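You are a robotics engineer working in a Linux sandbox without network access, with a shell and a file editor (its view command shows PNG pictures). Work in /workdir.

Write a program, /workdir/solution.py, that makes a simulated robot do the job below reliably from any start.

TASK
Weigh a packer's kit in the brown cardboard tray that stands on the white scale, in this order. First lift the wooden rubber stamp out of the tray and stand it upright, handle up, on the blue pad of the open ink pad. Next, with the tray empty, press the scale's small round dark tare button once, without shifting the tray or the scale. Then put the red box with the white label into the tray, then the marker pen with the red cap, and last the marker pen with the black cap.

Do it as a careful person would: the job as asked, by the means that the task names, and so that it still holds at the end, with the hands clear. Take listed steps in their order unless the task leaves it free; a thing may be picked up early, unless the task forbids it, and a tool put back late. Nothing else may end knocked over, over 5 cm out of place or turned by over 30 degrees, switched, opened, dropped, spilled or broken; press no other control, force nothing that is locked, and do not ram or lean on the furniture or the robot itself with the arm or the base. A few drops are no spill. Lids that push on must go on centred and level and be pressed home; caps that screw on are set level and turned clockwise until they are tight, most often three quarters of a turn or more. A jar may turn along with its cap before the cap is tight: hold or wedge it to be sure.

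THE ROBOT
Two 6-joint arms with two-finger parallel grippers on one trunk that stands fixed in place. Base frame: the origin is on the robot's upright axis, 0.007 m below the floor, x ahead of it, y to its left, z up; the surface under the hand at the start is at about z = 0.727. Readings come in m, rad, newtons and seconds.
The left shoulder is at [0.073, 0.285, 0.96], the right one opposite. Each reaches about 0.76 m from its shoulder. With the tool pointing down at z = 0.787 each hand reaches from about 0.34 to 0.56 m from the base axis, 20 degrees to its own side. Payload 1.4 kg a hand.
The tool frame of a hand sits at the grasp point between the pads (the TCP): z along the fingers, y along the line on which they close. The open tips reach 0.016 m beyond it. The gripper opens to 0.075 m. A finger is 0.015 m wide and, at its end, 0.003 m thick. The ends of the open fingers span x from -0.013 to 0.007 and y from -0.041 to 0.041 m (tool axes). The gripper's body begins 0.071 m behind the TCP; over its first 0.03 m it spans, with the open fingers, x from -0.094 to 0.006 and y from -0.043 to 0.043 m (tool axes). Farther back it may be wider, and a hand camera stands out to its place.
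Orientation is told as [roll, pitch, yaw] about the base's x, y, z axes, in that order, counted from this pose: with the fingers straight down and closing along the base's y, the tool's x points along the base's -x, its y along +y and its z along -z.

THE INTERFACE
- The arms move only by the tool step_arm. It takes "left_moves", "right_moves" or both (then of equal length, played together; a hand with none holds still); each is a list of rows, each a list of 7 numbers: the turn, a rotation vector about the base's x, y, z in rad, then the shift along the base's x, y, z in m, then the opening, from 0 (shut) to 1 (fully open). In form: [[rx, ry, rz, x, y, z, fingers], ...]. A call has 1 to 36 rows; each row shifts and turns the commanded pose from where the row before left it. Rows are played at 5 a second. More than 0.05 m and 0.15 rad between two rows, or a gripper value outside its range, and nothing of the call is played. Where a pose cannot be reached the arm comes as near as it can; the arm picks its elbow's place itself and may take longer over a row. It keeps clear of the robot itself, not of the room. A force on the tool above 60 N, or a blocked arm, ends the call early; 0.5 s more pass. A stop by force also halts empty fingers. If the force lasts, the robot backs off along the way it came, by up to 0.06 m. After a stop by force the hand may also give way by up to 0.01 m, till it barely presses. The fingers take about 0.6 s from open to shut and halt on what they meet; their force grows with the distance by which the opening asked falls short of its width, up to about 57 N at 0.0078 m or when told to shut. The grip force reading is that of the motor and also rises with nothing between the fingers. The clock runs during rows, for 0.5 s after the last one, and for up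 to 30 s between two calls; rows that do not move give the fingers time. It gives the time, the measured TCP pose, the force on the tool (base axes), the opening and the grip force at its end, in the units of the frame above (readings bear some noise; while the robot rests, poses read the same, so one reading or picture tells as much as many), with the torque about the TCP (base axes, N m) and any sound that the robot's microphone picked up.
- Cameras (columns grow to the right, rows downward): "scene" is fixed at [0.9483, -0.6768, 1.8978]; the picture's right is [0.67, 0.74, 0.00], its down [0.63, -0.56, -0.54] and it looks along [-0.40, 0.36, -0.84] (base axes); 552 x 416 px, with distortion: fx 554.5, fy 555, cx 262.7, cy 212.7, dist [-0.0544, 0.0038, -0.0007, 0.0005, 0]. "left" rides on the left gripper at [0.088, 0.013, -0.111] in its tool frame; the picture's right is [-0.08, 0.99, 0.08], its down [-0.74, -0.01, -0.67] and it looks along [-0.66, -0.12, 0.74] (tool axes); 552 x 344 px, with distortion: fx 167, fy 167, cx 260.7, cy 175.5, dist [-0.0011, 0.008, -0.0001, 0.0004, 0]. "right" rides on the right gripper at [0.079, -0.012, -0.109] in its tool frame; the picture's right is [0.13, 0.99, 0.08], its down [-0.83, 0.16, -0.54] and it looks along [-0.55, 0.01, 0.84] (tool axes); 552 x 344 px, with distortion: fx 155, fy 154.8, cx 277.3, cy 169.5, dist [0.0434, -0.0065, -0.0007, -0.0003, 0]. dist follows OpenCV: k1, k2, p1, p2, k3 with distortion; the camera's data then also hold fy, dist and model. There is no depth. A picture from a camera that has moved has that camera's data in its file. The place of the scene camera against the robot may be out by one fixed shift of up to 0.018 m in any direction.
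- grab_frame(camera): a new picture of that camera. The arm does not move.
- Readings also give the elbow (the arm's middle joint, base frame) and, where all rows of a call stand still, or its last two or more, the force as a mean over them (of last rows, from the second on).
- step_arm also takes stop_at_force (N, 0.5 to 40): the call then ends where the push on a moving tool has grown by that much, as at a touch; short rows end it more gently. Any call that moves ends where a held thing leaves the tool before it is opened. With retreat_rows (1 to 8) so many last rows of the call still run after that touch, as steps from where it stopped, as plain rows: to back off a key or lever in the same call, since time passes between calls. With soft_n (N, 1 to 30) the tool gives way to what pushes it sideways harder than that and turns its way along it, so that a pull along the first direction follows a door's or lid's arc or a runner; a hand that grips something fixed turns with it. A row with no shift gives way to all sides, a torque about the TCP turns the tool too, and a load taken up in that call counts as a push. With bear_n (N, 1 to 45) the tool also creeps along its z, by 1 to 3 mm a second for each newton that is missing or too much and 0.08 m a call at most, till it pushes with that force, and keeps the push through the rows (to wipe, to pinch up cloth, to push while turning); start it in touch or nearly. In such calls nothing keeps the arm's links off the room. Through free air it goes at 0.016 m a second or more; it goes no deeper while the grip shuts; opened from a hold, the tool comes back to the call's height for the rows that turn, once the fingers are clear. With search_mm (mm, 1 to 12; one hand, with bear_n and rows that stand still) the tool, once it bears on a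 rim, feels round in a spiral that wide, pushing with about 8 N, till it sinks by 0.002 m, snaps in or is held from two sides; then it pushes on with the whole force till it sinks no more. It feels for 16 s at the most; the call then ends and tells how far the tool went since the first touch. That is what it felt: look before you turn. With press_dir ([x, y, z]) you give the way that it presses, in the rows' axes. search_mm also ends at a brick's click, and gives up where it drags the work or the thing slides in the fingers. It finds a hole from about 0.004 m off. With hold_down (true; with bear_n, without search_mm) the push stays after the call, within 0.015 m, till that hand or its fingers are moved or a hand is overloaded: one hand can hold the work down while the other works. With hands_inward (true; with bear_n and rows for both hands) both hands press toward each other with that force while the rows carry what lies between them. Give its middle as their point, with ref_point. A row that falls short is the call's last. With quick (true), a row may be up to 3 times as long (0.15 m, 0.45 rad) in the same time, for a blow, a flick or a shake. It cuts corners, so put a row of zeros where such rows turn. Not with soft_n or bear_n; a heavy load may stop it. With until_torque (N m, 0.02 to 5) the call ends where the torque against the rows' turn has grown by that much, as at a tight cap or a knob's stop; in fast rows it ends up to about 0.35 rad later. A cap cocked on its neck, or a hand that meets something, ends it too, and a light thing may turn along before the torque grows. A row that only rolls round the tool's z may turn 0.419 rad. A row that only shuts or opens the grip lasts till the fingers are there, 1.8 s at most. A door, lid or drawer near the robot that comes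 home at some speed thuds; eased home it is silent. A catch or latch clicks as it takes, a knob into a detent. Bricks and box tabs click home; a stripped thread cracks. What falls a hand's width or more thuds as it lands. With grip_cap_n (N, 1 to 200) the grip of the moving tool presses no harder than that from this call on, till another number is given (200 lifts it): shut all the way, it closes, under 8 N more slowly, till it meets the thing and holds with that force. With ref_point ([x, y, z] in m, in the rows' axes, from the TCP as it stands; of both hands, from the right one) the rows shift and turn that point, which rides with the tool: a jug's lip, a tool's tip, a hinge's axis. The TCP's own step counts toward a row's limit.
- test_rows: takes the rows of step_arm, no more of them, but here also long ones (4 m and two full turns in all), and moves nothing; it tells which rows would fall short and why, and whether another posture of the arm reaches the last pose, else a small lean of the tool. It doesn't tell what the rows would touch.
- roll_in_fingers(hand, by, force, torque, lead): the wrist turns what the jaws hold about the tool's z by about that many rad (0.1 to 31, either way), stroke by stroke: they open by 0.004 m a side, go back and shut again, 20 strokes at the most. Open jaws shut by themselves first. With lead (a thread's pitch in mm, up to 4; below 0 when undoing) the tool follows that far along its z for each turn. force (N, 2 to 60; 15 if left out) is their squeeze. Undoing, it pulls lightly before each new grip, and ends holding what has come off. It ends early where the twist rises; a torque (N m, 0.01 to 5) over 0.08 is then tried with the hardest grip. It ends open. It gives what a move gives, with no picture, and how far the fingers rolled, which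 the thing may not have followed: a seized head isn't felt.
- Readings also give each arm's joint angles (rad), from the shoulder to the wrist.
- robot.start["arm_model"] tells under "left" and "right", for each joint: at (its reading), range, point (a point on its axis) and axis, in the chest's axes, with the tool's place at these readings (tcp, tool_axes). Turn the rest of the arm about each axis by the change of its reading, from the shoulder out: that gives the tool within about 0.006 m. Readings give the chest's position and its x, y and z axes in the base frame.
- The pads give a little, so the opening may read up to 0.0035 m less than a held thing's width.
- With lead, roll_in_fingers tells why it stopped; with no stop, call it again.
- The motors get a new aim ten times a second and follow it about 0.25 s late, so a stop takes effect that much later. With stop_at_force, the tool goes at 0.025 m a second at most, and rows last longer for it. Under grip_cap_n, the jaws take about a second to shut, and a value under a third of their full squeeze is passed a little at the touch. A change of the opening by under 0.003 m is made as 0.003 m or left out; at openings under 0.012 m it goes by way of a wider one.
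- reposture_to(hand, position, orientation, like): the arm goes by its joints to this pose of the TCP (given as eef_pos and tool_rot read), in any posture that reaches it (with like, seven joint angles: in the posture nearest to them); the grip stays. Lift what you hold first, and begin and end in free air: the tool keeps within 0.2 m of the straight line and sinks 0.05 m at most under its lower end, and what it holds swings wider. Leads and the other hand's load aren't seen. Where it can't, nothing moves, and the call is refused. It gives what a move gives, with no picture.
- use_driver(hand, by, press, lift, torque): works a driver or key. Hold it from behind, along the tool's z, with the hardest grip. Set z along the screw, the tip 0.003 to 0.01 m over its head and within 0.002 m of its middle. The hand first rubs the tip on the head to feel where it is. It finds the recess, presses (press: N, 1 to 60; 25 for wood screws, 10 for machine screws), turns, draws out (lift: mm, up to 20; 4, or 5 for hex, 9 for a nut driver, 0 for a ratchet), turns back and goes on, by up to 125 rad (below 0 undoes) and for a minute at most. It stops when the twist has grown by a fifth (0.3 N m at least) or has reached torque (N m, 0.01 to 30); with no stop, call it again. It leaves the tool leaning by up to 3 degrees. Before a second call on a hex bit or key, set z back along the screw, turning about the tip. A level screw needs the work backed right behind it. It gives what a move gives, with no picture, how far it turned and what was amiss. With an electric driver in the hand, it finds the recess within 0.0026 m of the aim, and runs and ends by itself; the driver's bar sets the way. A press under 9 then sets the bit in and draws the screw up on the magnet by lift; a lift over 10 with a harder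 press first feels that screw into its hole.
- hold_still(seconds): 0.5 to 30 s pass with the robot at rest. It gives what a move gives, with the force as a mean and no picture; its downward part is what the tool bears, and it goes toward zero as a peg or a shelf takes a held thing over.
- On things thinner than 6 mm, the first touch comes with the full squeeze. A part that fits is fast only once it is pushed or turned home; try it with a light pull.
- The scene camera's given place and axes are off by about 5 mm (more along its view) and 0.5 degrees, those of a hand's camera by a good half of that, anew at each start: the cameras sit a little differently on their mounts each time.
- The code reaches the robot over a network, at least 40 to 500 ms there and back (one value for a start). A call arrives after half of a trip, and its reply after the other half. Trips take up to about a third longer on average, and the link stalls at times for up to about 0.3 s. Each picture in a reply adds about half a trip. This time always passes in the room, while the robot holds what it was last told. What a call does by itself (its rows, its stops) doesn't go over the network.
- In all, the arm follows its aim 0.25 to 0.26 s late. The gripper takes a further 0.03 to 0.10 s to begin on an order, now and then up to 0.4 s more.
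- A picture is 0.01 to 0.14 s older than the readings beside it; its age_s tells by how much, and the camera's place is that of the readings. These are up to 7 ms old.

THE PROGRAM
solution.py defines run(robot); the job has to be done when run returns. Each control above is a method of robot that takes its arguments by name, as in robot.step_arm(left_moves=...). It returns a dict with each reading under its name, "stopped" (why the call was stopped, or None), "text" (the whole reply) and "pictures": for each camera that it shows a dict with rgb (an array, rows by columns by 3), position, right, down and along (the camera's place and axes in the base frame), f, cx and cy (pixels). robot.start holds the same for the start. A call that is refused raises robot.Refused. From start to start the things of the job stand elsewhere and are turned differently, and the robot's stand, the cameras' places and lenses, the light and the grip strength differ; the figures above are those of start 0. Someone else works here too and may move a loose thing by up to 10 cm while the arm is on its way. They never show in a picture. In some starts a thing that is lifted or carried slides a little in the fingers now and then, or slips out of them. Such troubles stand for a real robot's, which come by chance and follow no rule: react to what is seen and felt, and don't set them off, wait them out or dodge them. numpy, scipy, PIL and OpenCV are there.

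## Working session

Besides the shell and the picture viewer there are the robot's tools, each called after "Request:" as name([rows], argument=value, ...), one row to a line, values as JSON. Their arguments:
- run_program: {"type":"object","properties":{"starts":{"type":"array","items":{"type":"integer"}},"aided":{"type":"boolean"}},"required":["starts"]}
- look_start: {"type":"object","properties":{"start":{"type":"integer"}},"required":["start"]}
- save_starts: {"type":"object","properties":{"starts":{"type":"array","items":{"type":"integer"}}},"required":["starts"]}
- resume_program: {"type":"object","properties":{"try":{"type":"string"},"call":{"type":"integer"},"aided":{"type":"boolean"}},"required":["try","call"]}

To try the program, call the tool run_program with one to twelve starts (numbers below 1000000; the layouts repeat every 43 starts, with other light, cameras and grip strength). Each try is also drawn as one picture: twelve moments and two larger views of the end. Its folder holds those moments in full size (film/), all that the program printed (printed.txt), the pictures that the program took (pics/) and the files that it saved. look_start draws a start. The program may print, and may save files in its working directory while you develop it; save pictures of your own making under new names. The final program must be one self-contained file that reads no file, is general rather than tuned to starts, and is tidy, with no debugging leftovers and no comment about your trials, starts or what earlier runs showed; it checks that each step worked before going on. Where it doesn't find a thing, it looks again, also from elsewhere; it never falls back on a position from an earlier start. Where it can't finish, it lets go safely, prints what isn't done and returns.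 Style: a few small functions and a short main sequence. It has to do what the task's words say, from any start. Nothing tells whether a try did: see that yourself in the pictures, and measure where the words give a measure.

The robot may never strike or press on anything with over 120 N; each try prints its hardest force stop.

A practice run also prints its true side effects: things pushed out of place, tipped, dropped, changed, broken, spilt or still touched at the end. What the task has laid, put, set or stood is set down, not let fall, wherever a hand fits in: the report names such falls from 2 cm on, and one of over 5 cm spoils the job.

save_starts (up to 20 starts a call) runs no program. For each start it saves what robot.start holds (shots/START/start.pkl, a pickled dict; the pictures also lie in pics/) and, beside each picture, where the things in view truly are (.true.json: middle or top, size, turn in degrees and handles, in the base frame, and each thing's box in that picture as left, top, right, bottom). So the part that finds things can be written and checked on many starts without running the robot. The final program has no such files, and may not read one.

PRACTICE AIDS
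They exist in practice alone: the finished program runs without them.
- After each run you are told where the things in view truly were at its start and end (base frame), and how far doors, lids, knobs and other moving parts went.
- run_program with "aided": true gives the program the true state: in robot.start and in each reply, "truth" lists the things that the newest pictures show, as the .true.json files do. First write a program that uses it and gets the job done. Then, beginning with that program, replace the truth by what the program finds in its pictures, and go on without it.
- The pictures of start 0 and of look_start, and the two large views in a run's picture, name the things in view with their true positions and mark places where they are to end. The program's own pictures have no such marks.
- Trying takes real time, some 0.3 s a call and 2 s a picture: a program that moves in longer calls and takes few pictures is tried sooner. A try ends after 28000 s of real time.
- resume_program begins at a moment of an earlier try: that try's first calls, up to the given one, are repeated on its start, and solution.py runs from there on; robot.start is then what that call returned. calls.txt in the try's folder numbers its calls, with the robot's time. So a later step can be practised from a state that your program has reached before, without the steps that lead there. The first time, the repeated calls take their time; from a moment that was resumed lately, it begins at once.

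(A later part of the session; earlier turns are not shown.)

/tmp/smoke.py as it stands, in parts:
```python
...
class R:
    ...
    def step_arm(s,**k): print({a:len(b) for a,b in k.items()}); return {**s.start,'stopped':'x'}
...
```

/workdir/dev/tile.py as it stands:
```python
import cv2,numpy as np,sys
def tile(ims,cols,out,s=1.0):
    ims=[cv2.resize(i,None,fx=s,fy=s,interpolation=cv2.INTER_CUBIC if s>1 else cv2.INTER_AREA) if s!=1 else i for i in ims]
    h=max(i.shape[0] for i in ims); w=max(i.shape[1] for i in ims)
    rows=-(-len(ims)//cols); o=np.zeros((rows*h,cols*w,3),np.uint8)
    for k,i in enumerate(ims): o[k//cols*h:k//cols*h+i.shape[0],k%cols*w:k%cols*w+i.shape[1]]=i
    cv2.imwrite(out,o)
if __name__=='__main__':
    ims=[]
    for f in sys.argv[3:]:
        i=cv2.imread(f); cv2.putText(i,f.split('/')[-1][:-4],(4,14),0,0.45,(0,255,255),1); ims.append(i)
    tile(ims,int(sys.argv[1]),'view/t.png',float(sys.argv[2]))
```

```bash
cd /workdir && ls runs | tail -20; cat runs/012_start2/trace.txt | cut -c1-220 | sed -n 1,120p
```

```text
007_start16
008_start0
009_start0
009_start1
009_start7
010_start0
010_start1
010_start2
010_start3
010_start4
010_start5
010_start6
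010_start8
011_start15
012_start0
012_start2
012_start3
012_start5
012_start6
012_start8
survey [] 0.7337450955687088 {'tray': '(343 -13 752|101 0 0)', 'ink pad': '(285 222 748|90 -0 0)', 'box': '(330 -231 751|-91 -0 -0)', 'red pen': '(652 -196 743|-100 -0 -0)', 'black pen': '(438 250 743|-138 -0 -0)', 'scal
2 look left tray True 0/1 tra0.98 ink0.92 box0.97 bla0.76 sca0.96 sta0.74 (342 -13 752|101 -0 -0) err[-1.1 -2.3 0.6 -2.1 -22.8 20.3]
3 look right tray True 4/5 1/2 tra0.76 ink0.93 box0.92 red0.76 bla0.90 sca0.97 sta0.81 (341 -13 752|101 -0 0) err[1.3 -2.7 2.4 -1.9 -17.8 17.0]
3 PLAN stamp ('left', '(0 4 20|90 0 180)', array([-41.,  -2.,  -1.,  52.]))
6 look left stamp True 0/1 tra0.92 ink0.93 box0.98 bla0.91 sca0.91 sta0.81 (342 -13 795|101 0 0) err[-1.4 -2.2 0.7 -0.9 -22.6 17.0]
9 look left stamp True 3/5 0/2 tra0.95 ink0.93 box0.98 bla0.86 sca0.82 sta0.78 (342 -13 795|102 0 0) err[-1.5 -2.1 0.7 -0.6 -22.9 16.0]
12   crept [-0.1 -0.2 -0.0 0.2 0.2 0.4] F [-3.9, 3.6, 2.3]
14   fingers 0.0293 F [-0.6, 0.8, 1.5] t 30.6
17 look left ink pad True 4/5 0/2 tra0.90 ink0.80 box0.80 red0.79 sca0.94 sta0.84 (285 224 748|90 -0 0) err[-1.0 -2.8 0.3 -1.2 -17.9 18.3] (-4 -0 17|91 0 180)
20 look left ink pad True 2/5 1/2 tra0.95 ink0.79 box0.35 red0.73 sca0.90 sta0.80 (286 224 748|90 -0 -0) err[-0.9 -2.9 0.3 0.1 -17.8 17.5] (-5 -0 18|91 0 -180)
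22 look left ink pad True 2/5 0/2 tra0.97 ink0.77 red0.66 bla0.11 sca0.83 sta0.77 (286 224 748|90 -0 -0) err[-0.9 -2.9 0.3 0.2 -17.3 17.5] (-4 -0 17|90 0 180)
25 look left ink pad True 0/1 tra0.98 ink0.81 red0.56 bla0.56 sca0.82 sta0.80 (285 224 748|90 -0 0) err[-0.9 -2.8 0.6 0.2 -16.9 17.6] (-2 0 14|91 -1 177)
28   crept [0.1 -0.4 -0.0 -0.1 -0.2 -7.1] F [-2.1, -0.2, 11.9]
30   fingers 0.0547 F [-0.9, -0.2, 2.1] t 60.3
34 look left stamp True 4/5 1/4 tra0.96 ink0.85 red0.73 bla0.83 sca0.87 sta0.61 (285 223 789|91 -0 -1) err[-1.0 -3.0 0.5 -0.1 -17.1 16.6]
37 look right scale True 0/1 tra0.89 sca0.97 (341 -13 752|101 0 0) err[1.4 -1.3 2.3 1.3 -14.4 15.2]
39   fingers 0.0002 F [-0.9, -2.7, 0.0] t 87.7
42 look right scale True 0/1 tra0.96 sca0.97 (341 -13 752|101 0 0) err[1.5 -1.5 2.5 1.5 -14.1 14.4]
44   crept [-0.0 -0.0 -0.1 -0.6 -1.1 -0.9] F [0.6, 0.7, 0.2]
   ! 49 {'heard': 'click'}
50 PLAN box ('right', '(0 0 21|-90 0 180)', array([ 15.,  -2.,  -1., -19.]))
52   fingers 0.0751 F [0.0, -1.4, -1.2] t 106.3
54 look right box True 0/1 tra0.94 ink0.43 box0.98 bla0.85 sca0.96 (329 -231 751|-92 0 0) err[0.8 -2.9 2.3 2.3 -18.7 16.6]
57 look right box True 0/1 tra0.97 box0.98 sca0.96 (329 -231 751|-92 0 0) err[1.0 -2.5 2.1 3.8 -19.7 16.4]
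65   crept [0.3 -0.0 -0.0 0.7 0.2 1.4] F [-0.5, -0.3, -0.8]
67   fingers 0.0688 F [0.2, -0.8, -0.5] t 130.4
70 look right tray True 0/1 tra0.83 ink0.41 sca0.98 box0.85 (341 -13 752|101 -0 0) err[1.9 -1.3 1.9 0.3 -13.4 15.4] (-1 1 19|-90 -1 -180)
72 look right tray True 4/5 0/2 tra0.74 ink0.48 sca0.97 box0.84 (341 -14 752|101 -0 0) err[1.7 -1.2 2.3 -0.3 -12.3 15.1] (-1 1 19|-90 -1 -180)
75 look right tray True 4/5 0/2 tra0.71 ink0.44 sca0.94 box0.74 (341 -15 752|101 -0 0) err[1.9 -1.4 2.3 -0.2 -13.7 15.0] (-2 0 20|-90 -1 -179)
78 look right tray True 1/5 0/2 tra0.73 sca0.89 box0.71 (342 -14 752|101 -0 0) err[1.7 -1.0 2.1 1.6 -13.4 14.3] (-2 0 20|-90 -1 -179)
   ! 80 {'heard': 'crack'}
While bringing the box: the load is slipping out of the fingers
84 look right tray False 4/5 0/2 red0.88 sca0.81 box0.58 (342 -14 752|101 -0 0) err[0.2 -1.7 2.0 4.2 -13.4 19.2] (-2 9 25|-92 -20 -176)
87 look right tray False 1/5 0/2 tra0.29 red0.91 sca0.90 box0.46 (342 -14 752|101 -0 0) err[-1.2 -0.9 2.0 4.5 -15.2 23.8] (-2 7 27|-90 -1 -178)
91 look right tray False 2/5 1/2 tra0.17 red0.93 sca0.77 box0.62 (342 -14 752|101 -0 0) err[-0.3 -0.9 3.0 10.6 -15.2 19.1] (-2 7 26|-90 -1 -178)
93 look right tray False 4/5 0/2 tra0.36 red0.88 sca0.78 box0.43 (342 -14 752|101 -0 0) err[0.1 -1.3 2.6 9.1 -15.9 17.7] (-2 -7 26|-90 1 -178)
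97   crept [0.0 0.1 0.3 -0.5 1.5 -2.9] F [0.6, 1.1, 8.4]
99   fingers 0.0749 F [1.0, 0.6, 2.1] t 201.1
103 look right box True 1/5 1/5 tra0.62 red0.36 sca0.53 box0.66 (384 -208 753|6 1 0) err[-1.6 5.2 8.2 25.9 -38.2 51.4]
103 PLAN box ('right', '(0 0 21|-90 0 180)', array([30.,  5., -1., 57.]))
105 look right box True 1/5 0/5 tra0.42 red0.92 sca0.54 box0.62 (383 -217 753|6 1 0) err[1.5 5.0 8.6 18.5 -58.7 56.1]
108 look right box True 0/5 1/5 tra0.46 sca0.47 box0.56 (385 -190 751|0 -0 -0) err[-7.3 -1.0 3.8 9.1 -17.3 34.9]
While bringing the box: the box has moved
111   fingers 0.0749 F [-1.7, -2.8, 1.5] t 225.1
115 look right box True 2/5 1/5 tra0.65 sca0.88 box0.71 (381 -209 752|-1 -0 0) err[-8.1 -2.0 1.8 3.4 -11.5 45.3]
115 PLAN box ('right', '(0 0 21|-90 0 180)', array([21.,  1.,  8., 67.]))
117 look right box True 3/5 6/13 tra0.79 red0.81 sca0.91 box0.62 (385 -199 752|-0 0 0) err[0.6 -1.8 2.4 7.2 -15.9 18.4]
119 look right box True 1/5 0/5 tra0.74 red0.68 sca0.48 box0.62 (383 -208 753|6 1 0) err[-1.0 4.4 8.1 23.7 -43.1 46.2]
While bringing the box: the box has moved
122   fingers 0.0749 F [-3.3, -2.7, 0.9] t 254.2
126 look right box True 0/5 1/5 tra0.64 red0.90 sca0.62 box0.67 (372 -204 751|2 0 -0) err[-3.1 4.0 4.8 15.9 -29.8 56.6]
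126 PLAN box ('right', '(0 0 21|-90 0 180)', array([29.,  5.,  0., 58.]))
128 look right box True 3/5 0/5 tra0.48 red0.84 sca0.47 box0.63 (374 -211 751|4 0 -0) err[0.4 2.6 5.8 4.6 -52.0 52.9]
131 look right box True 0/5 0/5 tra0.51 sca0.43 box0.65 (365 -213 751|-0 0 -0) err[1.7 -1.2 2.1 -8.1 -48.4 41.7]
135   crept [-0.5 -0.2 -0.2 -0.1 -1.5 -5.4] F [-2.1, -2.5, 11.0]
135   crept [-0.5 -0.2 -0.2 10.9 -1.6 -5.4] F [-2.1, -2.5, 11.0]
135   crept [-0.5 10.8 -0.2 16.6 -1.6 -17.3] F [-2.1, -2.5, 11.0]
While bringing the box: the fingers did not get down round the box
138   fingers 0.0747 F [-2.8, -3.9, 13.6] t 283.4
143 look right box True 0/1 tra0.52 red0.75 sca0.52 box0.85 (374 -211 751|4 0 0) err[0.3 3.6 6.1 4.6 -46.6 55.1]
143 PLAN box ('right', '(0 0 21|-90 0 180)', array([31.,  3., -2., 57.]))
145 look right box True 1/5 0/5 tra0.63 red0.84 sca0.58 box0.66 (372 -214 751|4 0 0) err[1.6 2.7 5.8 4.0 -48.9 50.9]
148 look right box True 3/5 0/5 tra0.62 sca0.41 box0.64 (365 -213 750|1 0 0) err[2.0 -1.4 2.7 -7.5 -48.5 41.3]
152   crept [-0.3 -0.2 -0.2 10.6 -0.8 -4.9] F [-2.4, -5.2, 11.7]
152   crept [-0.4 10.8 -0.1 16.3 -0.7 -16.8] F [-2.4, -5.2, 11.7]
While bringing the box: the fingers did not get down round the box
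155   fingers 0.0749 F [-3.1, -4.5, 12.3] t 311.3
160 look right box True 4/5 0/5 tra0.51 red0.79 sca0.53 box0.65 (376 -214 750|5 0 1) err[1.6 4.2 7.1 8.5 -51.8 54.4]
160 PLAN box ('right', '(0 0 21|-90 0 180)', array([32.,  2., -3., 56.]))
162 look right box True 2/5 1/5 tra0.52 red0.83 sca0.46 box0.68 (372 -215 751|4 -0 -0) err[1.4 3.0 5.9 3.6 -48.5 52.1]
165 look right box True 0/5 0/5 tra0.58 sca0.43 box0.63 (365 -215 751|1 -0 0) err[1.9 -1.2 3.0 -7.1 -50.1 42.3]
168   crept [-0.2 -0.4 0.0 0.4 0.2 -5.9] F [-2.8, -1.8, 7.9]
168   crept [-0.2 -0.4 0.0 11.4 0.3 -5.9] F [-2.8, -1.8, 7.9]
168   crept [-0.4 10.6 0.0 17.2 0.4 -17.7] F [-2.8, -1.8, 7.9]
While bringing the box: the fingers did not get down round the box
171   fingers 0.0749 F [-1.1, -4.1, 10.8] t 340.7
175 look right box True 2/5 0/5 tra0.55 red0.88 sca0.51 box0.65 (378 -214 751|6 0 0) err[1.0 5.0 7.5 11.4 -50.8 56.2]
175 PLAN box ('right', '(0 0 21|-90 0 180)', array([32.,  4., -3., 56.]))
177 look right box True 2/5 0/5 tra0.55 red0.93 sca0.54 box0.66 (377 -216 751|6 0 0) err[1.9 4.5 7.5 11.4 -50.9 52.0]
180 look right box True 1/5 0/5 tra0.58 sca0.41 box0.64 (369 -215 750|1 0 0) err[2.1 -1.1 3.4 -4.6 -50.2 41.7]
183   crept [-0.2 -0.2 -0.2 -0.5 -0.6 -5.5] F [-2.6, -3.6, 7.9]
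183   crept [-0.2 -0.2 -0.2 10.5 -0.3 -5.5] F [-2.6, -3.6, 7.9]
183   crept [-0.5 10.8 -0.1 16.3 -0.1 -17.4] F [-2.6, -3.6, 7.9]
While bringing the box: the fingers did not get down round the box
186   fingers 0.0749 F [-2.0, -2.3, 8.3] t 368.8
190 look right box True 0/1 tra0.46 red0.84 sca0.54 box0.86 (377 -214 750|5 0 1) err[0.8 5.1 7.4 11.7 -48.5 54.3]
Giving up: the box has not got to the tray
193   fingers 0.0749 F [1.8, 1.8, -1.0] t 378.8
Not done: put the box into the tray; put the red pen into the tray; put the black pen into the tray; check the result
calls 197 robot time 388.9 cpu 91
```

```bash
cd /workdir && cat dev/calls.py dev/dump.py dev/ls.py dev/p1.py dev/ed.py dev/replay.py
```

```text
import sys,pickle,glob,numpy as np
from scipy.spatial.transform import Rotation as R
np.set_printoptions(suppress=True,precision=1,linewidth=200,floatmode='fixed',sign=' ')
d=glob.glob('/workdir/runs/'+sys.argv[1])[-1]; L=pickle.load(open(d+'/log.pkl','rb')); last=L[0][2]; S=np.array([57.3]*3+[1000]*3)
for i,(k,a,r) in enumerate(l[:3] for l in L):
    if k=='step_arm':
        h='left' if 'left_moves' in a else 'right'; rows=np.array(a[h+'_moves'])
        got=np.r_[(R.from_euler('xyz',r[h+'_tool_rot'])*R.from_euler('xyz',last[h+'_tool_rot']).inv()).as_rotvec(),np.subtract(r[h+'_eef_pos'],last[h+'_eef_pos'])]
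        if int(sys.argv[2])<=i<=int(sys.argv[3]): print(i,h[0],len(rows),rows[:,:6].sum(0)*S,'got',got*S,'F',np.array(r[h+'_force']),r[h+'_finger_gap'],r['time_s'])
        last=r
    elif int(sys.argv[2])<=i<=int(sys.argv[3]): print(i,k,a)
"""dump.py rundir...: store the inputs of every look"""
import sys,pickle,glob,copy,os,io,contextlib,numpy as np
for a in sys.argv[1:]:
  for d in glob.glob('/workdir/runs/'+a):
    L=pickle.load(open(d+'/log.pkl','rb'))
    class R:
        Refused=type('Refused',(Exception,),{}); start=L[0][2]; i=0
        def __getattr__(s,k):
            def f(**a):
                s.i+=1; assert L[s.i][0]==k; return L[s.i][2]
            return f
    r=R(); G={'_SHOW':lambda *a:0}; exec(compile(open(d+'/solution.py').read(),'sol','exec'),G)
    look=G['Bench'].look; out=[]
    def w(b,hand,name,*a,**k):
        st=dict(n=r.i+1,things=dict(b.things),table=b.table,handled=set(b.handled),name=name,args=a,side=hand and hand.side,
                hand=hand and {k:copy.deepcopy(getattr(hand,k)) for k in('motors','error','mount','given_mount','gap','load')},reply=L[r.i+1][2])
        ok=look(b,hand,name,*a,**k); st['ok']=ok; st['after']=hand and hand.error.copy(); st['things_after']=dict(b.things); out.append(st); return ok
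    G['Bench'].look=w
    with contextlib.redirect_stdout(io.StringIO()): G['run'](r)
    pickle.dump((L[0][2],out),open('/workdir/looks/'+os.path.basename(d)+'.pkl','wb')); print(d,len(out))
"""ls.py run:n[:name] ...: redo logged looks with the current source and draw the chosen fit"""
import sys; A=sys.argv[1:]; sys.argv=['',0,1]
exec(open('/workdir/dev/lb.py').read().split('def one')[0])
sys.path.insert(0,'/workdir/dev'); from tile import tile
ims=[]
for a in A:
    f,n,*name=a.split(':'); start,o=pickle.load(open('/workdir/looks/%s.pkl'%f,'rb')); st=[s for s in o if s['n']==int(n)][0]
    b,h=make(start,st); nm=name[0] if name else st['name']
    if name: b.things[nm]=b.things['tray']@inverse(o[-1]['things']['tray'])@o[-1]['things'][nm]; b.handled.add(nm)
    M=[]; m=b.match
    def mm(view,*a):
        r=m(view,*a); M.append((r,copy.copy(view))); loc=inverse(r[2]['tray'])@r[2][nm]
        print('  %.2f %.2f'%(r[0],r[1][nm]),((inverse(b.things['tray'])@{**b.things,**a[2]}[nm])[:3,3]*1000).round(),(loc[:3,3]*1000).round(),loc[:3,0].round(1)); return r
    b.match=mm; print(a,b.look(h,nm))
    r,view=max(M,key=lambda x:x[0][0]); rgb=list(st['reply']['pictures'].values())[0]['rgb']; s=4
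    im=cv2.resize(rgb[...,::-1],None,fx=s,fy=s,interpolation=cv2.INTER_CUBIC)
    for k in r[2]:
        p,_,miss,w=edge_misses(view,k,r[2],3); t=visible_edges(view,k,r[2])[-1]
        for u,g in zip(view.project(p),w/t*(abs(miss)<1.3)): cv2.circle(im,tuple(np.round(((u+.5)*s-.5)*8).astype(int)),12 if k==nm else 4,(0,int(255*g),int(255-255*g)) if k==nm else (255,255,0),-1,cv2.LINE_AA,3)
    c=(view.project(r[2][nm][:3,3])*s).astype(int); ims.append(cv2.getRectSubPix(im,(600,600),tuple(map(float,c))))
tile(ims,3,'/workdir/view/t.png')
from lib1 import *
import time,types
from multiprocessing import Pool
class Stop(Exception): pass
def one(i):
    s,T=shot(i); b=Bench(types.SimpleNamespace(start=s)); b.things=true_things(T); b.table=T['box']['foot_top_z'][0]
    b.things['tray']=b.things['scale'].copy(); b.known_top=ConvexHull([p[:2,3] for p in b.things.values()]).equations
    for n in ('red pen','black pen'): b.things[n][2,3]=b.table+.009
    t0=time.time()
    def d(n,depth=0):
        pl=GOALS[n][0](b,n); r=best_grip(b,n,pl); via=r is None
        if via: pl=places_on_table(b,n); r=best_grip(b,n,pl)
        if r is None or depth>2: return f'{n[:3]} NONE|'
        h,g=r; c2,tool=best_release(b,h,n,g,pl); p=tool@inverse(g); r1=h.posture(b.things[n]@g)[1]; q=inverse(b.things['tray'])@p
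        o='%s %s %.0f r%.2f'%(n[:3],h.side[0],c2,r1)
        if 'pen' in n: o+=' h%.0f t%.0f x%.0f s%.0f'%(q[2,3]*1000-13,np.degrees(q[2,0]),g[0,3]*1000,np.degrees(np.arcsin(abs(g[2,1]))))
        if n=='box': o+=' y%.0f t%.0f p%.0f'%(q[1,3]*1000,np.degrees(q[2,0]),-np.degrees(np.arcsin(g[2,0])))
        b.things[n]=settled(n,p,without(b.things,n),b.table)
        return o+' VIA '+d(n,depth+1) if via else o+'|'
    o=d('stamp')
    def tr(b,h,goal): raise Stop(h.side[0]+str(Rotation.from_matrix((inverse(b.things['scale'])@goal@FINGERS_DOWN)[:3,:3]).as_euler('ZYX',degrees=True).round().astype(int)))
    sys.modules['lib1'].travel=tr
    try: press_tare(b)
    except Exception as e: o+=str(e)
    return ' '.join([str(i),o,d('box'),d('red pen'),d('black pen'),'%.0fs'%(time.time()-t0)])
for l in Pool(2).imap(one,range(int(sys.argv[1]),int(sys.argv[2]))): print(l)
def sub(p,a,b):
    p='/workdir/'+p; s=open(p).read(); assert a in s,(p,a); open(p,'w').write(s.replace(a,b))
def between(p,a,b,new):
    p='/workdir/'+p; s=open(p).read(); i=s.index(a); j=s.index(b,i) if b else len(s); open(p,'w').write(s[:i]+new+s[j:])
"""replay.py rundir [new] [call numbers to draw]: re-run a try's program on its logged replies"""
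import sys,pickle,glob,numpy as np,cv2
sys.path.insert(0,'/workdir/dev')
from tile import tile
d=glob.glob('/workdir/runs/'+sys.argv[1])[-1]; L=pickle.load(open(d+'/log.pkl','rb')); want=[int(a) for a in sys.argv[2:] if a.isdigit()]
class R:
    Refused=type('Refused',(Exception,),{}); start=L[0][2]; i=0
    def __getattr__(s,k):
        def f(**a):
            s.i+=1
            if want and s.i>max(want): raise KeyboardInterrupt
            if k=='step_arm' and L[s.i][0]!=k: s.i-=1; return [l for l in L[:s.i+1] if l[0]==k][-1][2]
            while L[s.i][0]!=k: s.i+=1
            return L[s.i][2]
        return f
r=R(); ims=[]
def _SHOW(n,view,things):
    if r.i in want:
        rgb=list(L[r.i][2]['pictures'].values())[0]['rgb']; s=1.5; im=cv2.resize(rgb[...,::-1],None,fx=s,fy=s,interpolation=cv2.INTER_CUBIC)
        for k in things:
            for u in view.project(G['visible_edges'](view,k,things)[0]): cv2.circle(im,tuple(np.round(((u+.5)*s-.5)*8).astype(int)),4,(0,255,0),-1,cv2.LINE_AA,3)
        cv2.putText(im,str(r.i),(4,18),0,.6,(0,255,255),2); ims.append(im)
src=''.join(open(f).read() for f in sorted(glob.glob('/workdir/src/*.py'))+['/workdir/dev/tail.py']) if 'new' in sys.argv else open(d+'/solution.py').read()
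G={'_SHOW':_SHOW}; exec(compile(src,'sol','exec'),G)
try: G['run'](r)
except KeyboardInterrupt: pass
if ims: tile(ims,2,'/workdir/view/t.png')
```

```bash
cd /workdir && export OMP_NUM_THREADS=1 OPENBLAS_NUM_THREADS=1 && cat > dev/gf.py <<'E'
import sys,pickle,glob,numpy as np
d=glob.glob('/workdir/runs/'+sys.argv[1])[-1]; L=pickle.load(open(d+'/log.pkl','rb'))
h=sys.argv[4]
for i,(k,a,r) in enumerate(l[:3] for l in L):
    if int(sys.argv[2])<=i<=int(sys.argv[3]) and h+'_finger_gap' in r:
        print(i,k,{x:y for x,y in (a or {}).items() if 'moves' not in x},np.round(np.array(r[h+'_eef_pos'])*1000,1),r[h+'_finger_gap'],r[h+'_grip_force'],r[h+'_force'],r[h+'_wrist_torque'],r.get('heard'),r['time_s'])
E
python dev/gf.py 012_start2 56 100 right; python dev/calls.py 012_start2 70 82
```

```text
56 step_arm {} [ 327.4 -212.5  789.5] 0.0751 0.0 [-0.8, -1.0, 1.9] [0.06, 0.03, 0.04] None 115.2
58 step_arm {} [ 325.7 -201.2  785.9] 0.0751 0.1 [-2.2, -2.2, 0.2] [0.04, -0.01, 0.04] None 117.5
59 step_arm {} [ 326.7 -201.8  776. ] 0.0751 0.2 [-0.3, -1.5, 2.0] [0.01, 0.02, 0.01] None 119.0
60 step_arm {} [ 325.3 -202.2  767.9] 0.0751 0.0 [0.1, -0.3, 1.4] [0.06, 0.03, 0.01] None 120.2
61 step_arm {} [ 325.3 -213.4  765.5] 0.0751 0.1 [2.2, 1.8, -1.6] [0.01, 0.05, -0.04] None 121.6
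62 step_arm {} [ 325.2 -217.6  760.2] 0.0751 0.1 [1.3, 0.6, -2.3] [-0.01, -0.01, -0.04] None 123.3
63 step_arm {} [ 325.6 -218.3  756.9] 0.0751 0.1 [1.0, 0.6, 2.3] [0.02, 0.02, -0.02] None 124.4
64 step_arm {} [ 322.1 -219.   752.8] 0.0751 0.1 [-1.9, -0.4, 1.8] [0.05, -0.02, 0.03] None 125.7
65 step_arm {} [ 324.5 -218.9  754. ] 0.0751 0.1 [-0.5, -0.3, -0.8] [0.0, 0.02, -0.02] None 126.9
66 step_arm {'grip_cap_n': 6} [ 325.3 -219.2  754.5] 0.0688 3.1 [1.6, 0.6, 0.2] [-0.04, 0.07, -0.04] None 129.1
67 hold_still {'seconds': 0.5} [ 325.3 -219.2  754.5] 0.0688 3.8 [0.2, -0.8, -0.5] [0.0, 0.05, -0.01] None 130.4
68 step_arm {} [ 325.6 -218.7  783.9] 0.0688 4.1 [0.6, 0.1, -2.6] [0.03, -0.04, -0.01] None 132.2
69 step_arm {} [326.7   4.  848.6] 0.0688 3.6 [0.0, -0.7, 0.0] [-0.03, 0.08, -0.05] None 138.6
71 step_arm {} [326.1  -2.9 831.8] 0.0688 3.4 [0.1, 0.9, 0.2] [-0.04, 0.01, -0.07] None 140.8
73 step_arm {} [327.4  -6.4 815.2] 0.0688 3.4 [0.2, 0.9, 0.6] [-0.06, 0.03, -0.03] None 144.9
74 step_arm {} [327.4  -5.5 809.7] 0.0688 3.6 [-4.0, -2.7, -0.7] [0.03, -0.02, 0.04] None 146.1
76 step_arm {} [328.3  -3.3 795.8] 0.0688 4.0 [1.1, 1.3, 1.2] [-0.05, 0.06, -0.05] None 150.3
77 step_arm {} [326.3  -5.7 792.7] 0.0688 3.8 [-1.9, -2.3, 0.5] [0.01, 0.01, 0.04] None 151.5
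79 step_arm {} [327.8  -4.  783.6] 0.0688 3.6 [-0.4, 0.2, 0.6] [-0.02, 0.07, 0.0] None 155.5
80 step_arm {} [326.5  -5.2 778.3] 0.0641 10.1 [2.1, 2.7, 3.3] [0.01, 0.1, -0.04] crack 157.6
81 step_arm {} [326.6  -5.2 777.3] 0.0562 13.4 [3.9, 4.5, 2.5] [0.11, 0.11, 0.02] None 159.3
82 hold_still {'seconds': 0.5} [326.7  -5.2 777.1] 0.056 4.4 [3.2, 3.1, 1.8] [0.1, 0.07, -0.01] None 160.6
83 step_arm {} [ 386.7 -184.1  827.3] 0.056 4.1 [0.3, 0.7, 1.2] [-0.04, 0.01, 0.01] None 168.3
85 step_arm {} [ 411.1 -184.2  827. ] 0.056 4.3 [4.2, 1.9, -2.4] [0.0, 0.06, -0.02] None 175.3
86 step_arm {} [ 413.9 -185.5  812.1] 0.056 4.2 [0.6, -0.5, 0.5] [0.02, 0.06, 0.04] None 176.7
88 step_arm {} [ 390.4 -182.2  824.4] 0.056 4.0 [-4.0, -0.5, 0.8] [-0.04, -0.04, -0.02] None 183.0
89 step_arm {} [ 391.4 -182.5  804.3] 0.056 3.5 [0.3, 1.2, 1.4] [-0.05, 0.05, -0.03] None 184.6
90 step_arm {} [ 389.8 -182.9  787.9] 0.056 4.1 [1.0, 0.4, 0.8] [-0.04, 0.06, -0.02] None 186.0
92 step_arm {} [ 384.2 -182.8  772.2] 0.056 4.1 [-0.2, -0.2, -0.4] [0.0, 0.03, 0.0] None 189.7
94 step_arm {} [ 371.9 -182.9  763.7] 0.056 4.1 [-0.3, -1.5, 0.8] [-0.02, -0.01, 0.02] None 194.2
95 step_arm {} [ 372.  -182.6  761.7] 0.056 4.3 [0.3, -0.5, 2.9] [0.12, 0.1, 0.06] None 195.4
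96 step_arm {} [ 371.9 -182.5  761.5] 0.056 4.7 [3.3, 1.2, 5.9] [0.12, 0.14, 0.02] None 196.6
97 step_arm {} [ 372.3 -183.8  760.9] 0.056 4.3 [0.6, 1.1, 8.4] [-0.02, 0.0, 0.02] None 197.8
98 step_arm {} [ 375.  -181.4  754.5] 0.0749 0.1 [2.2, 1.6, 1.7] [-0.09, 0.03, -0.03] None 199.8
99 hold_still {'seconds': 0.5} [ 375.  -181.4  754.5] 0.0749 0.0 [1.0, 0.6, 2.1] [-0.07, 0.02, 0.01] None 201.1
100 step_arm {} [ 374.6 -180.4  764.5] 0.0749 0.1 [3.2, 1.5, -2.5] [-0.01, -0.02, 0.03] None 202.4
70 grab_frame {'camera': 'right'}
71 r 3 [  0.2   2.4  -0.1   1.1  -8.6 -16.3] got [ -0.1   2.3   0.3  -0.6  -6.9 -16.8] F [ 0.1  0.9  0.2] 0.0688 140.8
72 grab_frame {'camera': 'right'}
73 r 3 [  0.2  -0.0  -0.4   1.3  -2.2 -16.0] got [  0.4  -0.3  -0.1   1.3  -3.5 -16.6] F [ 0.2  0.9  0.6] 0.0688 144.9
74 r 2 [ 0.3 -0.2 -0.5  1.1  3.9 -2.6] got [-0.3  0.6 -0.2  0.0  0.9 -5.5] F [-4.0 -2.7 -0.7] 0.0688 146.1
75 grab_frame {'camera': 'right'}
76 r 3 [ -0.9   0.4   0.2  -1.9  -0.9 -17.0] got [  0.0  -0.2  -0.1   0.9   2.2 -13.9] F [ 1.1  1.3  1.2] 0.0688 150.3
77 r 2 [-0.9  0.3  0.3 -1.4 -3.0 -2.3] got [-0.7  0.5  0.1 -2.0 -2.4 -3.1] F [-1.9 -2.3  0.5] 0.0688 151.5
78 grab_frame {'camera': 'right'}
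79 r 2 [ 0.5 -0.6  0.1  0.4  1.4 -9.9] got [ 0.2 -0.3  0.0  1.5  1.7 -9.1] F [-0.4  0.2  0.6] 0.0688 155.5
80 r 2 [ 0.1 -0.4 -0.1 -1.9 -1.0 -5.6] got [-0.0 -0.3  0.0 -1.3 -1.2 -5.3] F [ 2.1  2.7  3.3] 0.0641 157.6
81 r 2 [ 0.1  0.2  0.2 -1.0  0.1 -2.5] got [ 0.1 -0.4  0.1  0.1  0.0 -1.0] F [ 3.9  4.5  2.5] 0.0562 159.3
82 hold_still {'seconds': 0.5}
```

```bash
cd /workdir && export OMP_NUM_THREADS=1 OPENBLAS_NUM_THREADS=1 && python dev/replay.py 012_start2 75 78 84 103 >/dev/null; ls runs/012_start2 runs/012_start2/film
```

```text
runs/012_start2:
calls.txt
film
film.png
log.pkl
pics
printed.txt
solution.py
trace.txt

runs/012_start2/film:
00_0s.png
01_18s.png
02_43s.png
03_63s.png
04_92s.png
05_112s.png
06_141s.png
07_168s.png
08_218s.png
09_264s.png
10_334s.png
11_389s.png
```

View /workdir/view/t.png

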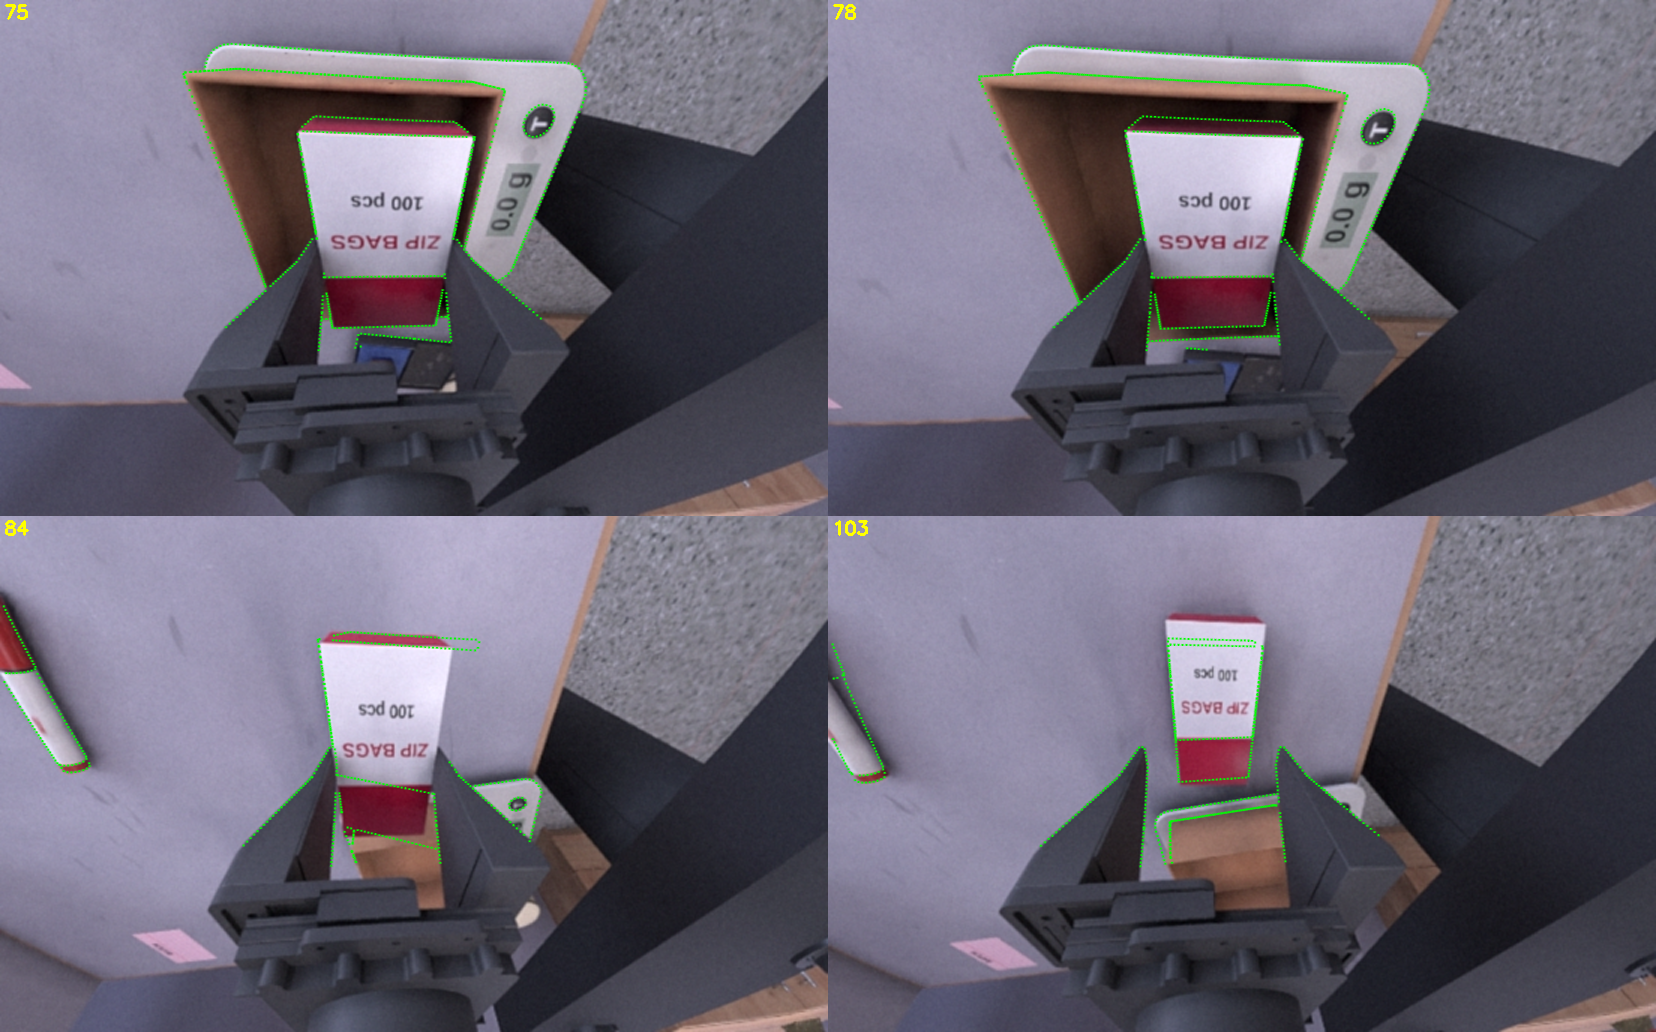

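```bash
cd /workdir && sed -n 64,82p runs/012_start2/calls.txt | cut -c1-120; cat > solution.py <<'E'
def run(robot):
    def p(t,r): print(t,r['right_finger_gap'],r['right_grip_force'],r.get('heard'),r['time_s'])
    for cap in (7,7.9,9,10,11,12,13,14,15,17,19,22):
        r=robot.step_arm(right_moves=[[0]*7]*3,grip_cap_n=cap); p(cap,r)
        if r.get('heard'): break
E
```

```text
64 125.7 s step_arm
65 126.9 s step_arm
66 129.1 s step_arm
67 130.4 s hold_still
68 132.2 s step_arm
69 138.6 s step_arm
70 138.9 s grab_frame
71 140.8 s step_arm
72 141.0 s grab_frame
73 144.9 s step_arm
74 146.1 s step_arm
75 146.4 s grab_frame
76 150.3 s step_arm
77 151.5 s step_arm
78 151.8 s grab_frame
79 155.5 s step_arm
80 157.6 s step_arm
81 159.3 s step_arm
82 160.6 s hold_still
```

Request:
resume_program(try="012_start2", call=67)

```text
start 2: the program ran to its end; ended at 138 s after 5 calls; force stops 0; side effects: bag box broken; bag box is still touched; picture: runs/013_start2/film.png
truly, at the start (base frame, m): rubber stamp middle [0.34, 0.005, 0.779], turned 101.0 degrees; ink pad top [0.285, 0.239, 0.732], turned 90.0 degrees; packing scale tare button middle [0.24, -0.07, 0.737], slid to -0.0 (shut 0.0, open 0.002); sealed box of zip bags middle [0.326, -0.212, 0.736], turned -92.0 degrees; packing tray middle [0.34, 0.005, 0.761], turned 101.0 degrees; marker pen middle [0.645, -0.18, 0.727], turned -100.0 degrees; marker pen middle [0.438, 0.267, 0.727], turned -138.0 degrees; packing scale middle [0.315, 0.0, 0.727], turned -79.0 degrees; ink pad middle [0.249, 0.239, 0.726], turned 90.0 degrees
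truly, at the end (base frame, m): rubber stamp middle [0.286, 0.238, 0.771], turned 90.0 degrees; ink pad top [0.285, 0.239, 0.732], turned 90.0 degrees; packing scale tare button middle [0.24, -0.07, 0.737], slid to -0.0 (shut 0.0, open 0.002); sealed box of zip bags middle [0.328, -0.218, 0.736], turned -92.0 degrees; packing tray middle [0.34, 0.005, 0.761], turned 101.0 degrees; marker pen middle [0.645, -0.18, 0.727], turned -100.0 degrees; marker pen middle [0.438, 0.267, 0.727], turned -138.0 degrees; packing scale middle [0.315, 0.0, 0.727], turned -79.0 degrees; ink pad middle [0.249, 0.239, 0.726], turned 90.0 degrees
truly, parts that move: packing scale tare button slides from 0 (shut) to 2 (open) mm: -0 at the start, -0 to 1.1 on the way, -0 at the end
7 0.0653 6.0 None 131.8
7.9 0.0653 6.3 None 133.2
9 0.0653 6.1 None 134.6
10 0.0653 6.8 None 136.1
11 0.0628 9.7 crack 137.7
```

```bash
cd /workdir && cat > dev/gb.py <<'E'
import sys,pickle,glob,numpy as np
for d in sorted(sum((glob.glob('/workdir/runs/'+a) for a in sys.argv[1:]),[])):
    try: L=pickle.load(open(d+'/log.pkl','rb'))
    except Exception: continue
    cap={}; out=[]
    for i,(k,a,r) in enumerate(l[:3] for l in L):
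        if k=='step_arm':
            h='left' if 'left_moves' in a else 'right'; cap[h]=a.get('grip_cap_n',cap.get(h))
            if 0.05<r[h+'_finger_gap']<0.072 and a[h+'_moves'][-1][6]*0.075<r[h+'_finger_gap']-0.0002 and r[h+'_grip_force']>1: out.append((cap[h],r[h+'_finger_gap'],r[h+'_grip_force']))
    if out:
        print(d[-12:],out[0][0],' '.join('%.1f/%.1f'%(g*1000,f) for _,g,f in out[:14]))
E
python dev/gb.py '*'
```

```text
s/009_start7 15 68.5/12.7 68.5/12.0 68.5/11.8 68.5/12.9 68.5/12.0 68.5/11.6 68.5/12.2 68.5/12.2 68.5/11.5 68.5/12.3 68.5/12.0 68.5/11.9 68.5/11.8 68.5/12.5
s/010_start1 15 68.4/12.7 68.4/12.2 68.4/12.3 68.4/12.2 68.4/12.1 68.4/12.6 68.4/12.6 68.4/11.7 68.4/12.2 68.4/11.9 68.4/12.4 68.4/11.4 68.4/12.2 68.4/12.3
s/010_start2 15 62.3/8.5 59.6/9.3 59.4/10.1 58.0/10.0
s/010_start4 15 68.8/11.0 68.8/11.3 68.8/11.2 68.8/10.6 68.8/12.2 68.8/11.6 68.8/11.6 68.8/11.3 68.8/11.2 68.8/10.9 68.8/10.8 68.8/11.4 68.8/11.5 68.8/11.5
s/012_start0 6 68.9/6.7 68.9/6.3 68.9/6.3 68.9/7.1 68.9/6.7 68.9/6.7 68.9/6.6 68.9/6.3 68.9/6.8 68.9/6.9 68.9/6.5 68.9/7.1 68.9/6.8 68.9/6.7
s/012_start2 6 68.8/3.1 68.8/4.1 68.8/3.6 68.8/3.4 68.8/3.4 68.8/3.6 68.8/4.0 68.8/3.8 68.8/3.6 64.1/10.1 56.2/13.4 56.0/4.1 56.0/4.3 56.0/4.2
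s/012_start3 6 69.7/9.2 69.7/9.3 69.7/9.4 69.7/9.6 69.7/9.0 69.7/9.2 69.7/9.2 69.7/9.2 69.7/9.4 69.7/9.6 69.7/8.6 69.7/9.2 69.7/9.5 69.7/9.1
s/012_start5 6 68.8/6.1 68.8/6.4 68.8/5.9 68.8/6.3 68.8/6.6 68.8/6.4 68.8/6.3 68.8/5.8 68.8/6.6 68.8/6.3 68.8/6.7 68.8/6.3 68.8/5.9 68.8/6.4
s/012_start6 6 69.4/8.4 69.4/8.5 69.4/8.6 69.4/9.0 69.4/8.9 69.4/8.6 69.4/8.3 69.4/8.2 69.4/8.4 69.4/8.3 69.4/8.6 69.4/8.5 69.4/9.0 69.4/8.8
s/012_start8 6 68.2/9.8 68.2/9.5 68.2/9.9 68.2/9.3 68.2/9.7 68.2/9.4 68.2/9.7 68.2/9.3 68.2/10.0 68.2/9.6 68.2/9.7 68.2/10.1 68.2/9.9 68.2/10.3
```

```bash
cd /workdir && cat > solution.py <<'E'
def run(robot):
    h='right'
    def f(r): return '%.1f/%.1f%s'%(r[h+'_finger_gap']*1000,r[h+'_grip_force'],r.get('heard') or '')
    def go(o,n=4,**k): return robot.step_arm(**{h+'_moves':[[0]*6+[o]]*n},**k)
    for cap in (2,3,4,4,5,5):
        t=robot.hold_still(seconds=0.5)['time_s']
        rs=[go(0,grip_cap_n=cap)]+[robot.hold_still(seconds=0.5) for _ in range(3)]
        g=rs[-1][h+'_finger_gap']
        fr=[go((g-0.0008)/0.075),go((g-0.0008)/0.075,grip_cap_n=200),robot.hold_still(seconds=0.5)]
        print(cap,'%.1fs'%(rs[0]['time_s']-t),*map(f,rs),'freeze',*map(f,fr),'open',f(go(1)))
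    for w in (70,69.4,69,68.6,68.2):
        print(w,f(go(w/75)),f(robot.hold_still(seconds=0.5)),f(go(1)))
E
```

```text
(no output)
```

Request:
resume_program(try="012_start2", call=65)

```text
start 2: the program ran to its end; ended at 230 s after 69 calls; force stops 0; side effects: bag box broken; the hand isn't clear of bag box; picture: runs/014_start2/film.png
truly, at the start (base frame, m): rubber stamp middle [0.34, 0.005, 0.779], turned 101.0 degrees; ink pad top [0.285, 0.239, 0.732], turned 90.0 degrees; packing scale tare button middle [0.24, -0.07, 0.737], slid to -0.0 (shut 0.0, open 0.002); sealed box of zip bags middle [0.326, -0.212, 0.736], turned -92.0 degrees; packing tray middle [0.34, 0.005, 0.761], turned 101.0 degrees; marker pen middle [0.645, -0.18, 0.727], turned -100.0 degrees; marker pen middle [0.438, 0.267, 0.727], turned -138.0 degrees; packing scale middle [0.315, 0.0, 0.727], turned -79.0 degrees; ink pad middle [0.249, 0.239, 0.726], turned 90.0 degrees
truly, at the end (base frame, m): rubber stamp middle [0.286, 0.238, 0.771], turned 90.0 degrees; ink pad top [0.285, 0.239, 0.732], turned 90.0 degrees; packing scale tare button middle [0.24, -0.07, 0.737], slid to -0.0 (shut 0.0, open 0.002); sealed box of zip bags middle [0.327, -0.218, 0.736], turned -92.0 degrees; packing tray middle [0.34, 0.005, 0.761], turned 101.0 degrees; marker pen middle [0.645, -0.18, 0.727], turned -100.0 degrees; marker pen middle [0.438, 0.267, 0.727], turned -138.0 degrees; packing scale middle [0.315, 0.0, 0.727], turned -79.0 degrees; ink pad middle [0.249, 0.239, 0.726], turned 90.0 degrees
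truly, parts that move: packing scale tare button slides from 0 (shut) to 2 (open) mm: -0 at the start, -0 to 1.1 on the way, -0 at the end
2 1.8s 69.3/1.6 69.3/1.9 69.3/2.1 69.3/1.6 freeze 69.3/1.8 66.4/6.1 69.5/0.1 open 74.5/0.0
3 2.2s 66.8/5.3 66.8/4.8 66.8/5.5 66.8/5.7 freeze 66.8/5.4 66.8/5.6 66.8/5.5 open 74.7/0.1
4 2.1s 66.8/4.7 66.8/4.9 66.8/4.5 66.8/5.4 freeze 66.8/5.0 66.8/5.1 66.8/5.3 open 74.7/0.1
4 2.0s 66.8/5.2 66.8/4.7 66.8/4.9 66.8/4.5 freeze 66.8/4.3 65.3/2.9 65.3/3.3 open 75.1/0.1
5 2.2s 64.6/6.6 64.6/6.2 64.6/6.9 64.6/6.4 freeze 64.6/6.8 64.6/6.5 64.6/6.4 open 74.7/0.0
5 2.2s 65.3/2.8 65.3/3.6 65.3/3.5 65.3/3.8 freeze 65.3/3.0 62.8/7.7crack 62.6/7.2 open 74.7/0.0
70 69.7/0.0 69.7/0.1 74.7/0.1
69.4 69.7/0.1 69.7/0.1 74.7/0.0
69 68.8/0.0 68.8/0.0 74.7/0.0
68.6 68.8/0.0 68.8/0.1 74.7/0.1
68.2 67.7/0.1 67.7/0.0 74.7/0.0
```

```bash
cd /workdir && cat > solution.py <<'E'
def run(robot):
    h='right'
    def f(r): return '%.1f/%.1f%s'%(r[h+'_finger_gap']*1000,r[h+'_grip_force'],r.get('heard') or '')
    def go(o,n=4,**k): return robot.step_arm(**{h+'_moves':[[0]*6+[o]]*n},**k)
    h='left'
    for cap in (1,2,3,4,6,8,15):
        t=go(1,1)['time_s']; r=go(0.0,1,grip_cap_n=cap); r2=robot.hold_still(seconds=0.5)
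        print('free',cap,'%.1f'%(r['time_s']-t),f(r),'%.1f'%(r2['time_s']-t),f(r2))
    h='right'
    for cap in (1,2,2.5,3,3.5,4,5,6):
        out=[]
        for _ in range(4):
            out+=[f(go(0,grip_cap_n=cap)),f(robot.hold_still(seconds=1)),'|']; go(1)
        print(cap,*out)
E
```

```text
(no output)
```

Request:
resume_program(try="012_start2", call=65)

```text
start 2: the program ran to its end; ended at 366 s after 117 calls; force stops 0; side effects: the hand isn't clear of bag box; picture: runs/015_start2/film.png
truly, at the start (base frame, m): rubber stamp middle [0.34, 0.005, 0.779], turned 101.0 degrees; ink pad top [0.285, 0.239, 0.732], turned 90.0 degrees; packing scale tare button middle [0.24, -0.07, 0.737], slid to -0.0 (shut 0.0, open 0.002); sealed box of zip bags middle [0.326, -0.212, 0.736], turned -92.0 degrees; packing tray middle [0.34, 0.005, 0.761], turned 101.0 degrees; marker pen middle [0.645, -0.18, 0.727], turned -100.0 degrees; marker pen middle [0.438, 0.267, 0.727], turned -138.0 degrees; packing scale middle [0.315, 0.0, 0.727], turned -79.0 degrees; ink pad middle [0.249, 0.239, 0.726], turned 90.0 degrees
truly, at the end (base frame, m): rubber stamp middle [0.286, 0.238, 0.771], turned 90.0 degrees; ink pad top [0.285, 0.239, 0.732], turned 90.0 degrees; packing scale tare button middle [0.24, -0.07, 0.737], slid to -0.0 (shut 0.0, open 0.002); sealed box of zip bags middle [0.329, -0.218, 0.736], turned -92.0 degrees; packing tray middle [0.34, 0.005, 0.761], turned 101.0 degrees; marker pen middle [0.645, -0.18, 0.727], turned -100.0 degrees; marker pen middle [0.438, 0.267, 0.727], turned -138.0 degrees; packing scale middle [0.315, 0.0, 0.727], turned -79.0 degrees; ink pad middle [0.249, 0.239, 0.726], turned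 90.0 degrees
truly, parts that move: packing scale tare button slides from 0 (shut) to 2 (open) mm: -0 at the start, -0 to -0 on the way, -0 at the end
free 1 5.6 0.0/13.0 6.9 0.0/13.9
free 2 5.4 0.2/0.0 6.7 0.2/0.2
free 3 5.7 0.2/0.1 7.0 0.2/0.0
free 4 5.6 0.2/0.1 7.0 0.2/0.1
free 6 5.6 0.2/0.1 6.8 0.2/0.0
free 8 5.4 0.0/0.1 6.7 0.0/0.0
free 15 5.4 0.0/0.2 6.6 0.0/0.1
1 69.5/2.0 69.5/1.3 | 69.3/1.5 69.3/1.6 | 69.3/2.1 69.3/2.2 | 69.3/2.3 69.3/1.5 |
2 69.3/1.3 69.3/2.1 | 69.3/1.8 69.3/1.3 | 69.3/1.6 69.3/1.9 | 69.3/2.1 69.3/1.7 |
2.5 69.3/1.7 69.3/2.1 | 69.3/1.0 69.3/1.5 | 69.3/1.1 69.3/1.9 | 66.6/5.9 66.6/5.8 |
3 66.8/5.4 66.8/5.6 | 66.2/6.1 66.2/5.5 | 66.8/3.6 66.8/3.8 | 66.6/4.2 66.6/4.2 |
3.5 66.4/4.3 66.4/4.3 | 66.8/3.4 66.8/3.3 | 66.4/4.0 66.4/3.8 | 66.6/3.8 66.6/3.8 |
4 66.8/4.0 66.6/2.7 | 66.4/4.4 66.4/4.5 | 66.8/3.2 66.8/2.9 | 66.6/4.7 66.6/4.3 |
5 66.8/3.5 66.6/3.3 | 66.1/6.0 66.1/6.1 | 66.6/3.3 66.6/3.2 | 66.6/3.2 66.6/3.7 |
6 66.4/4.0 66.4/4.5 | 65.2/6.2 65.2/6.4 | 65.0/6.6 65.0/6.6 | 64.6/6.2 64.6/6.4 |
```

```bash
cd /workdir && cat > solution.py <<'E'
def run(robot):
    def f(r): return '%.1f/%.1f%s'%(r[h+'_finger_gap']*1000,r[h+'_grip_force'],r.get('heard') or '')
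    def go(o,n=2,**k): return robot.step_arm(**{h+'_moves':[[0]*6+[o]]*n},**k)
    for h in ('left','right'):
        go(1,grip_cap_n=200); out=[]
        for i in range(18):
            w=71-0.2*i
            out+=['%.1f:'%w,f(go(w/75)),f(robot.hold_still(seconds=0.5)),'|']; go(1)
        print(*out)
E
```

```text
(no output)
```

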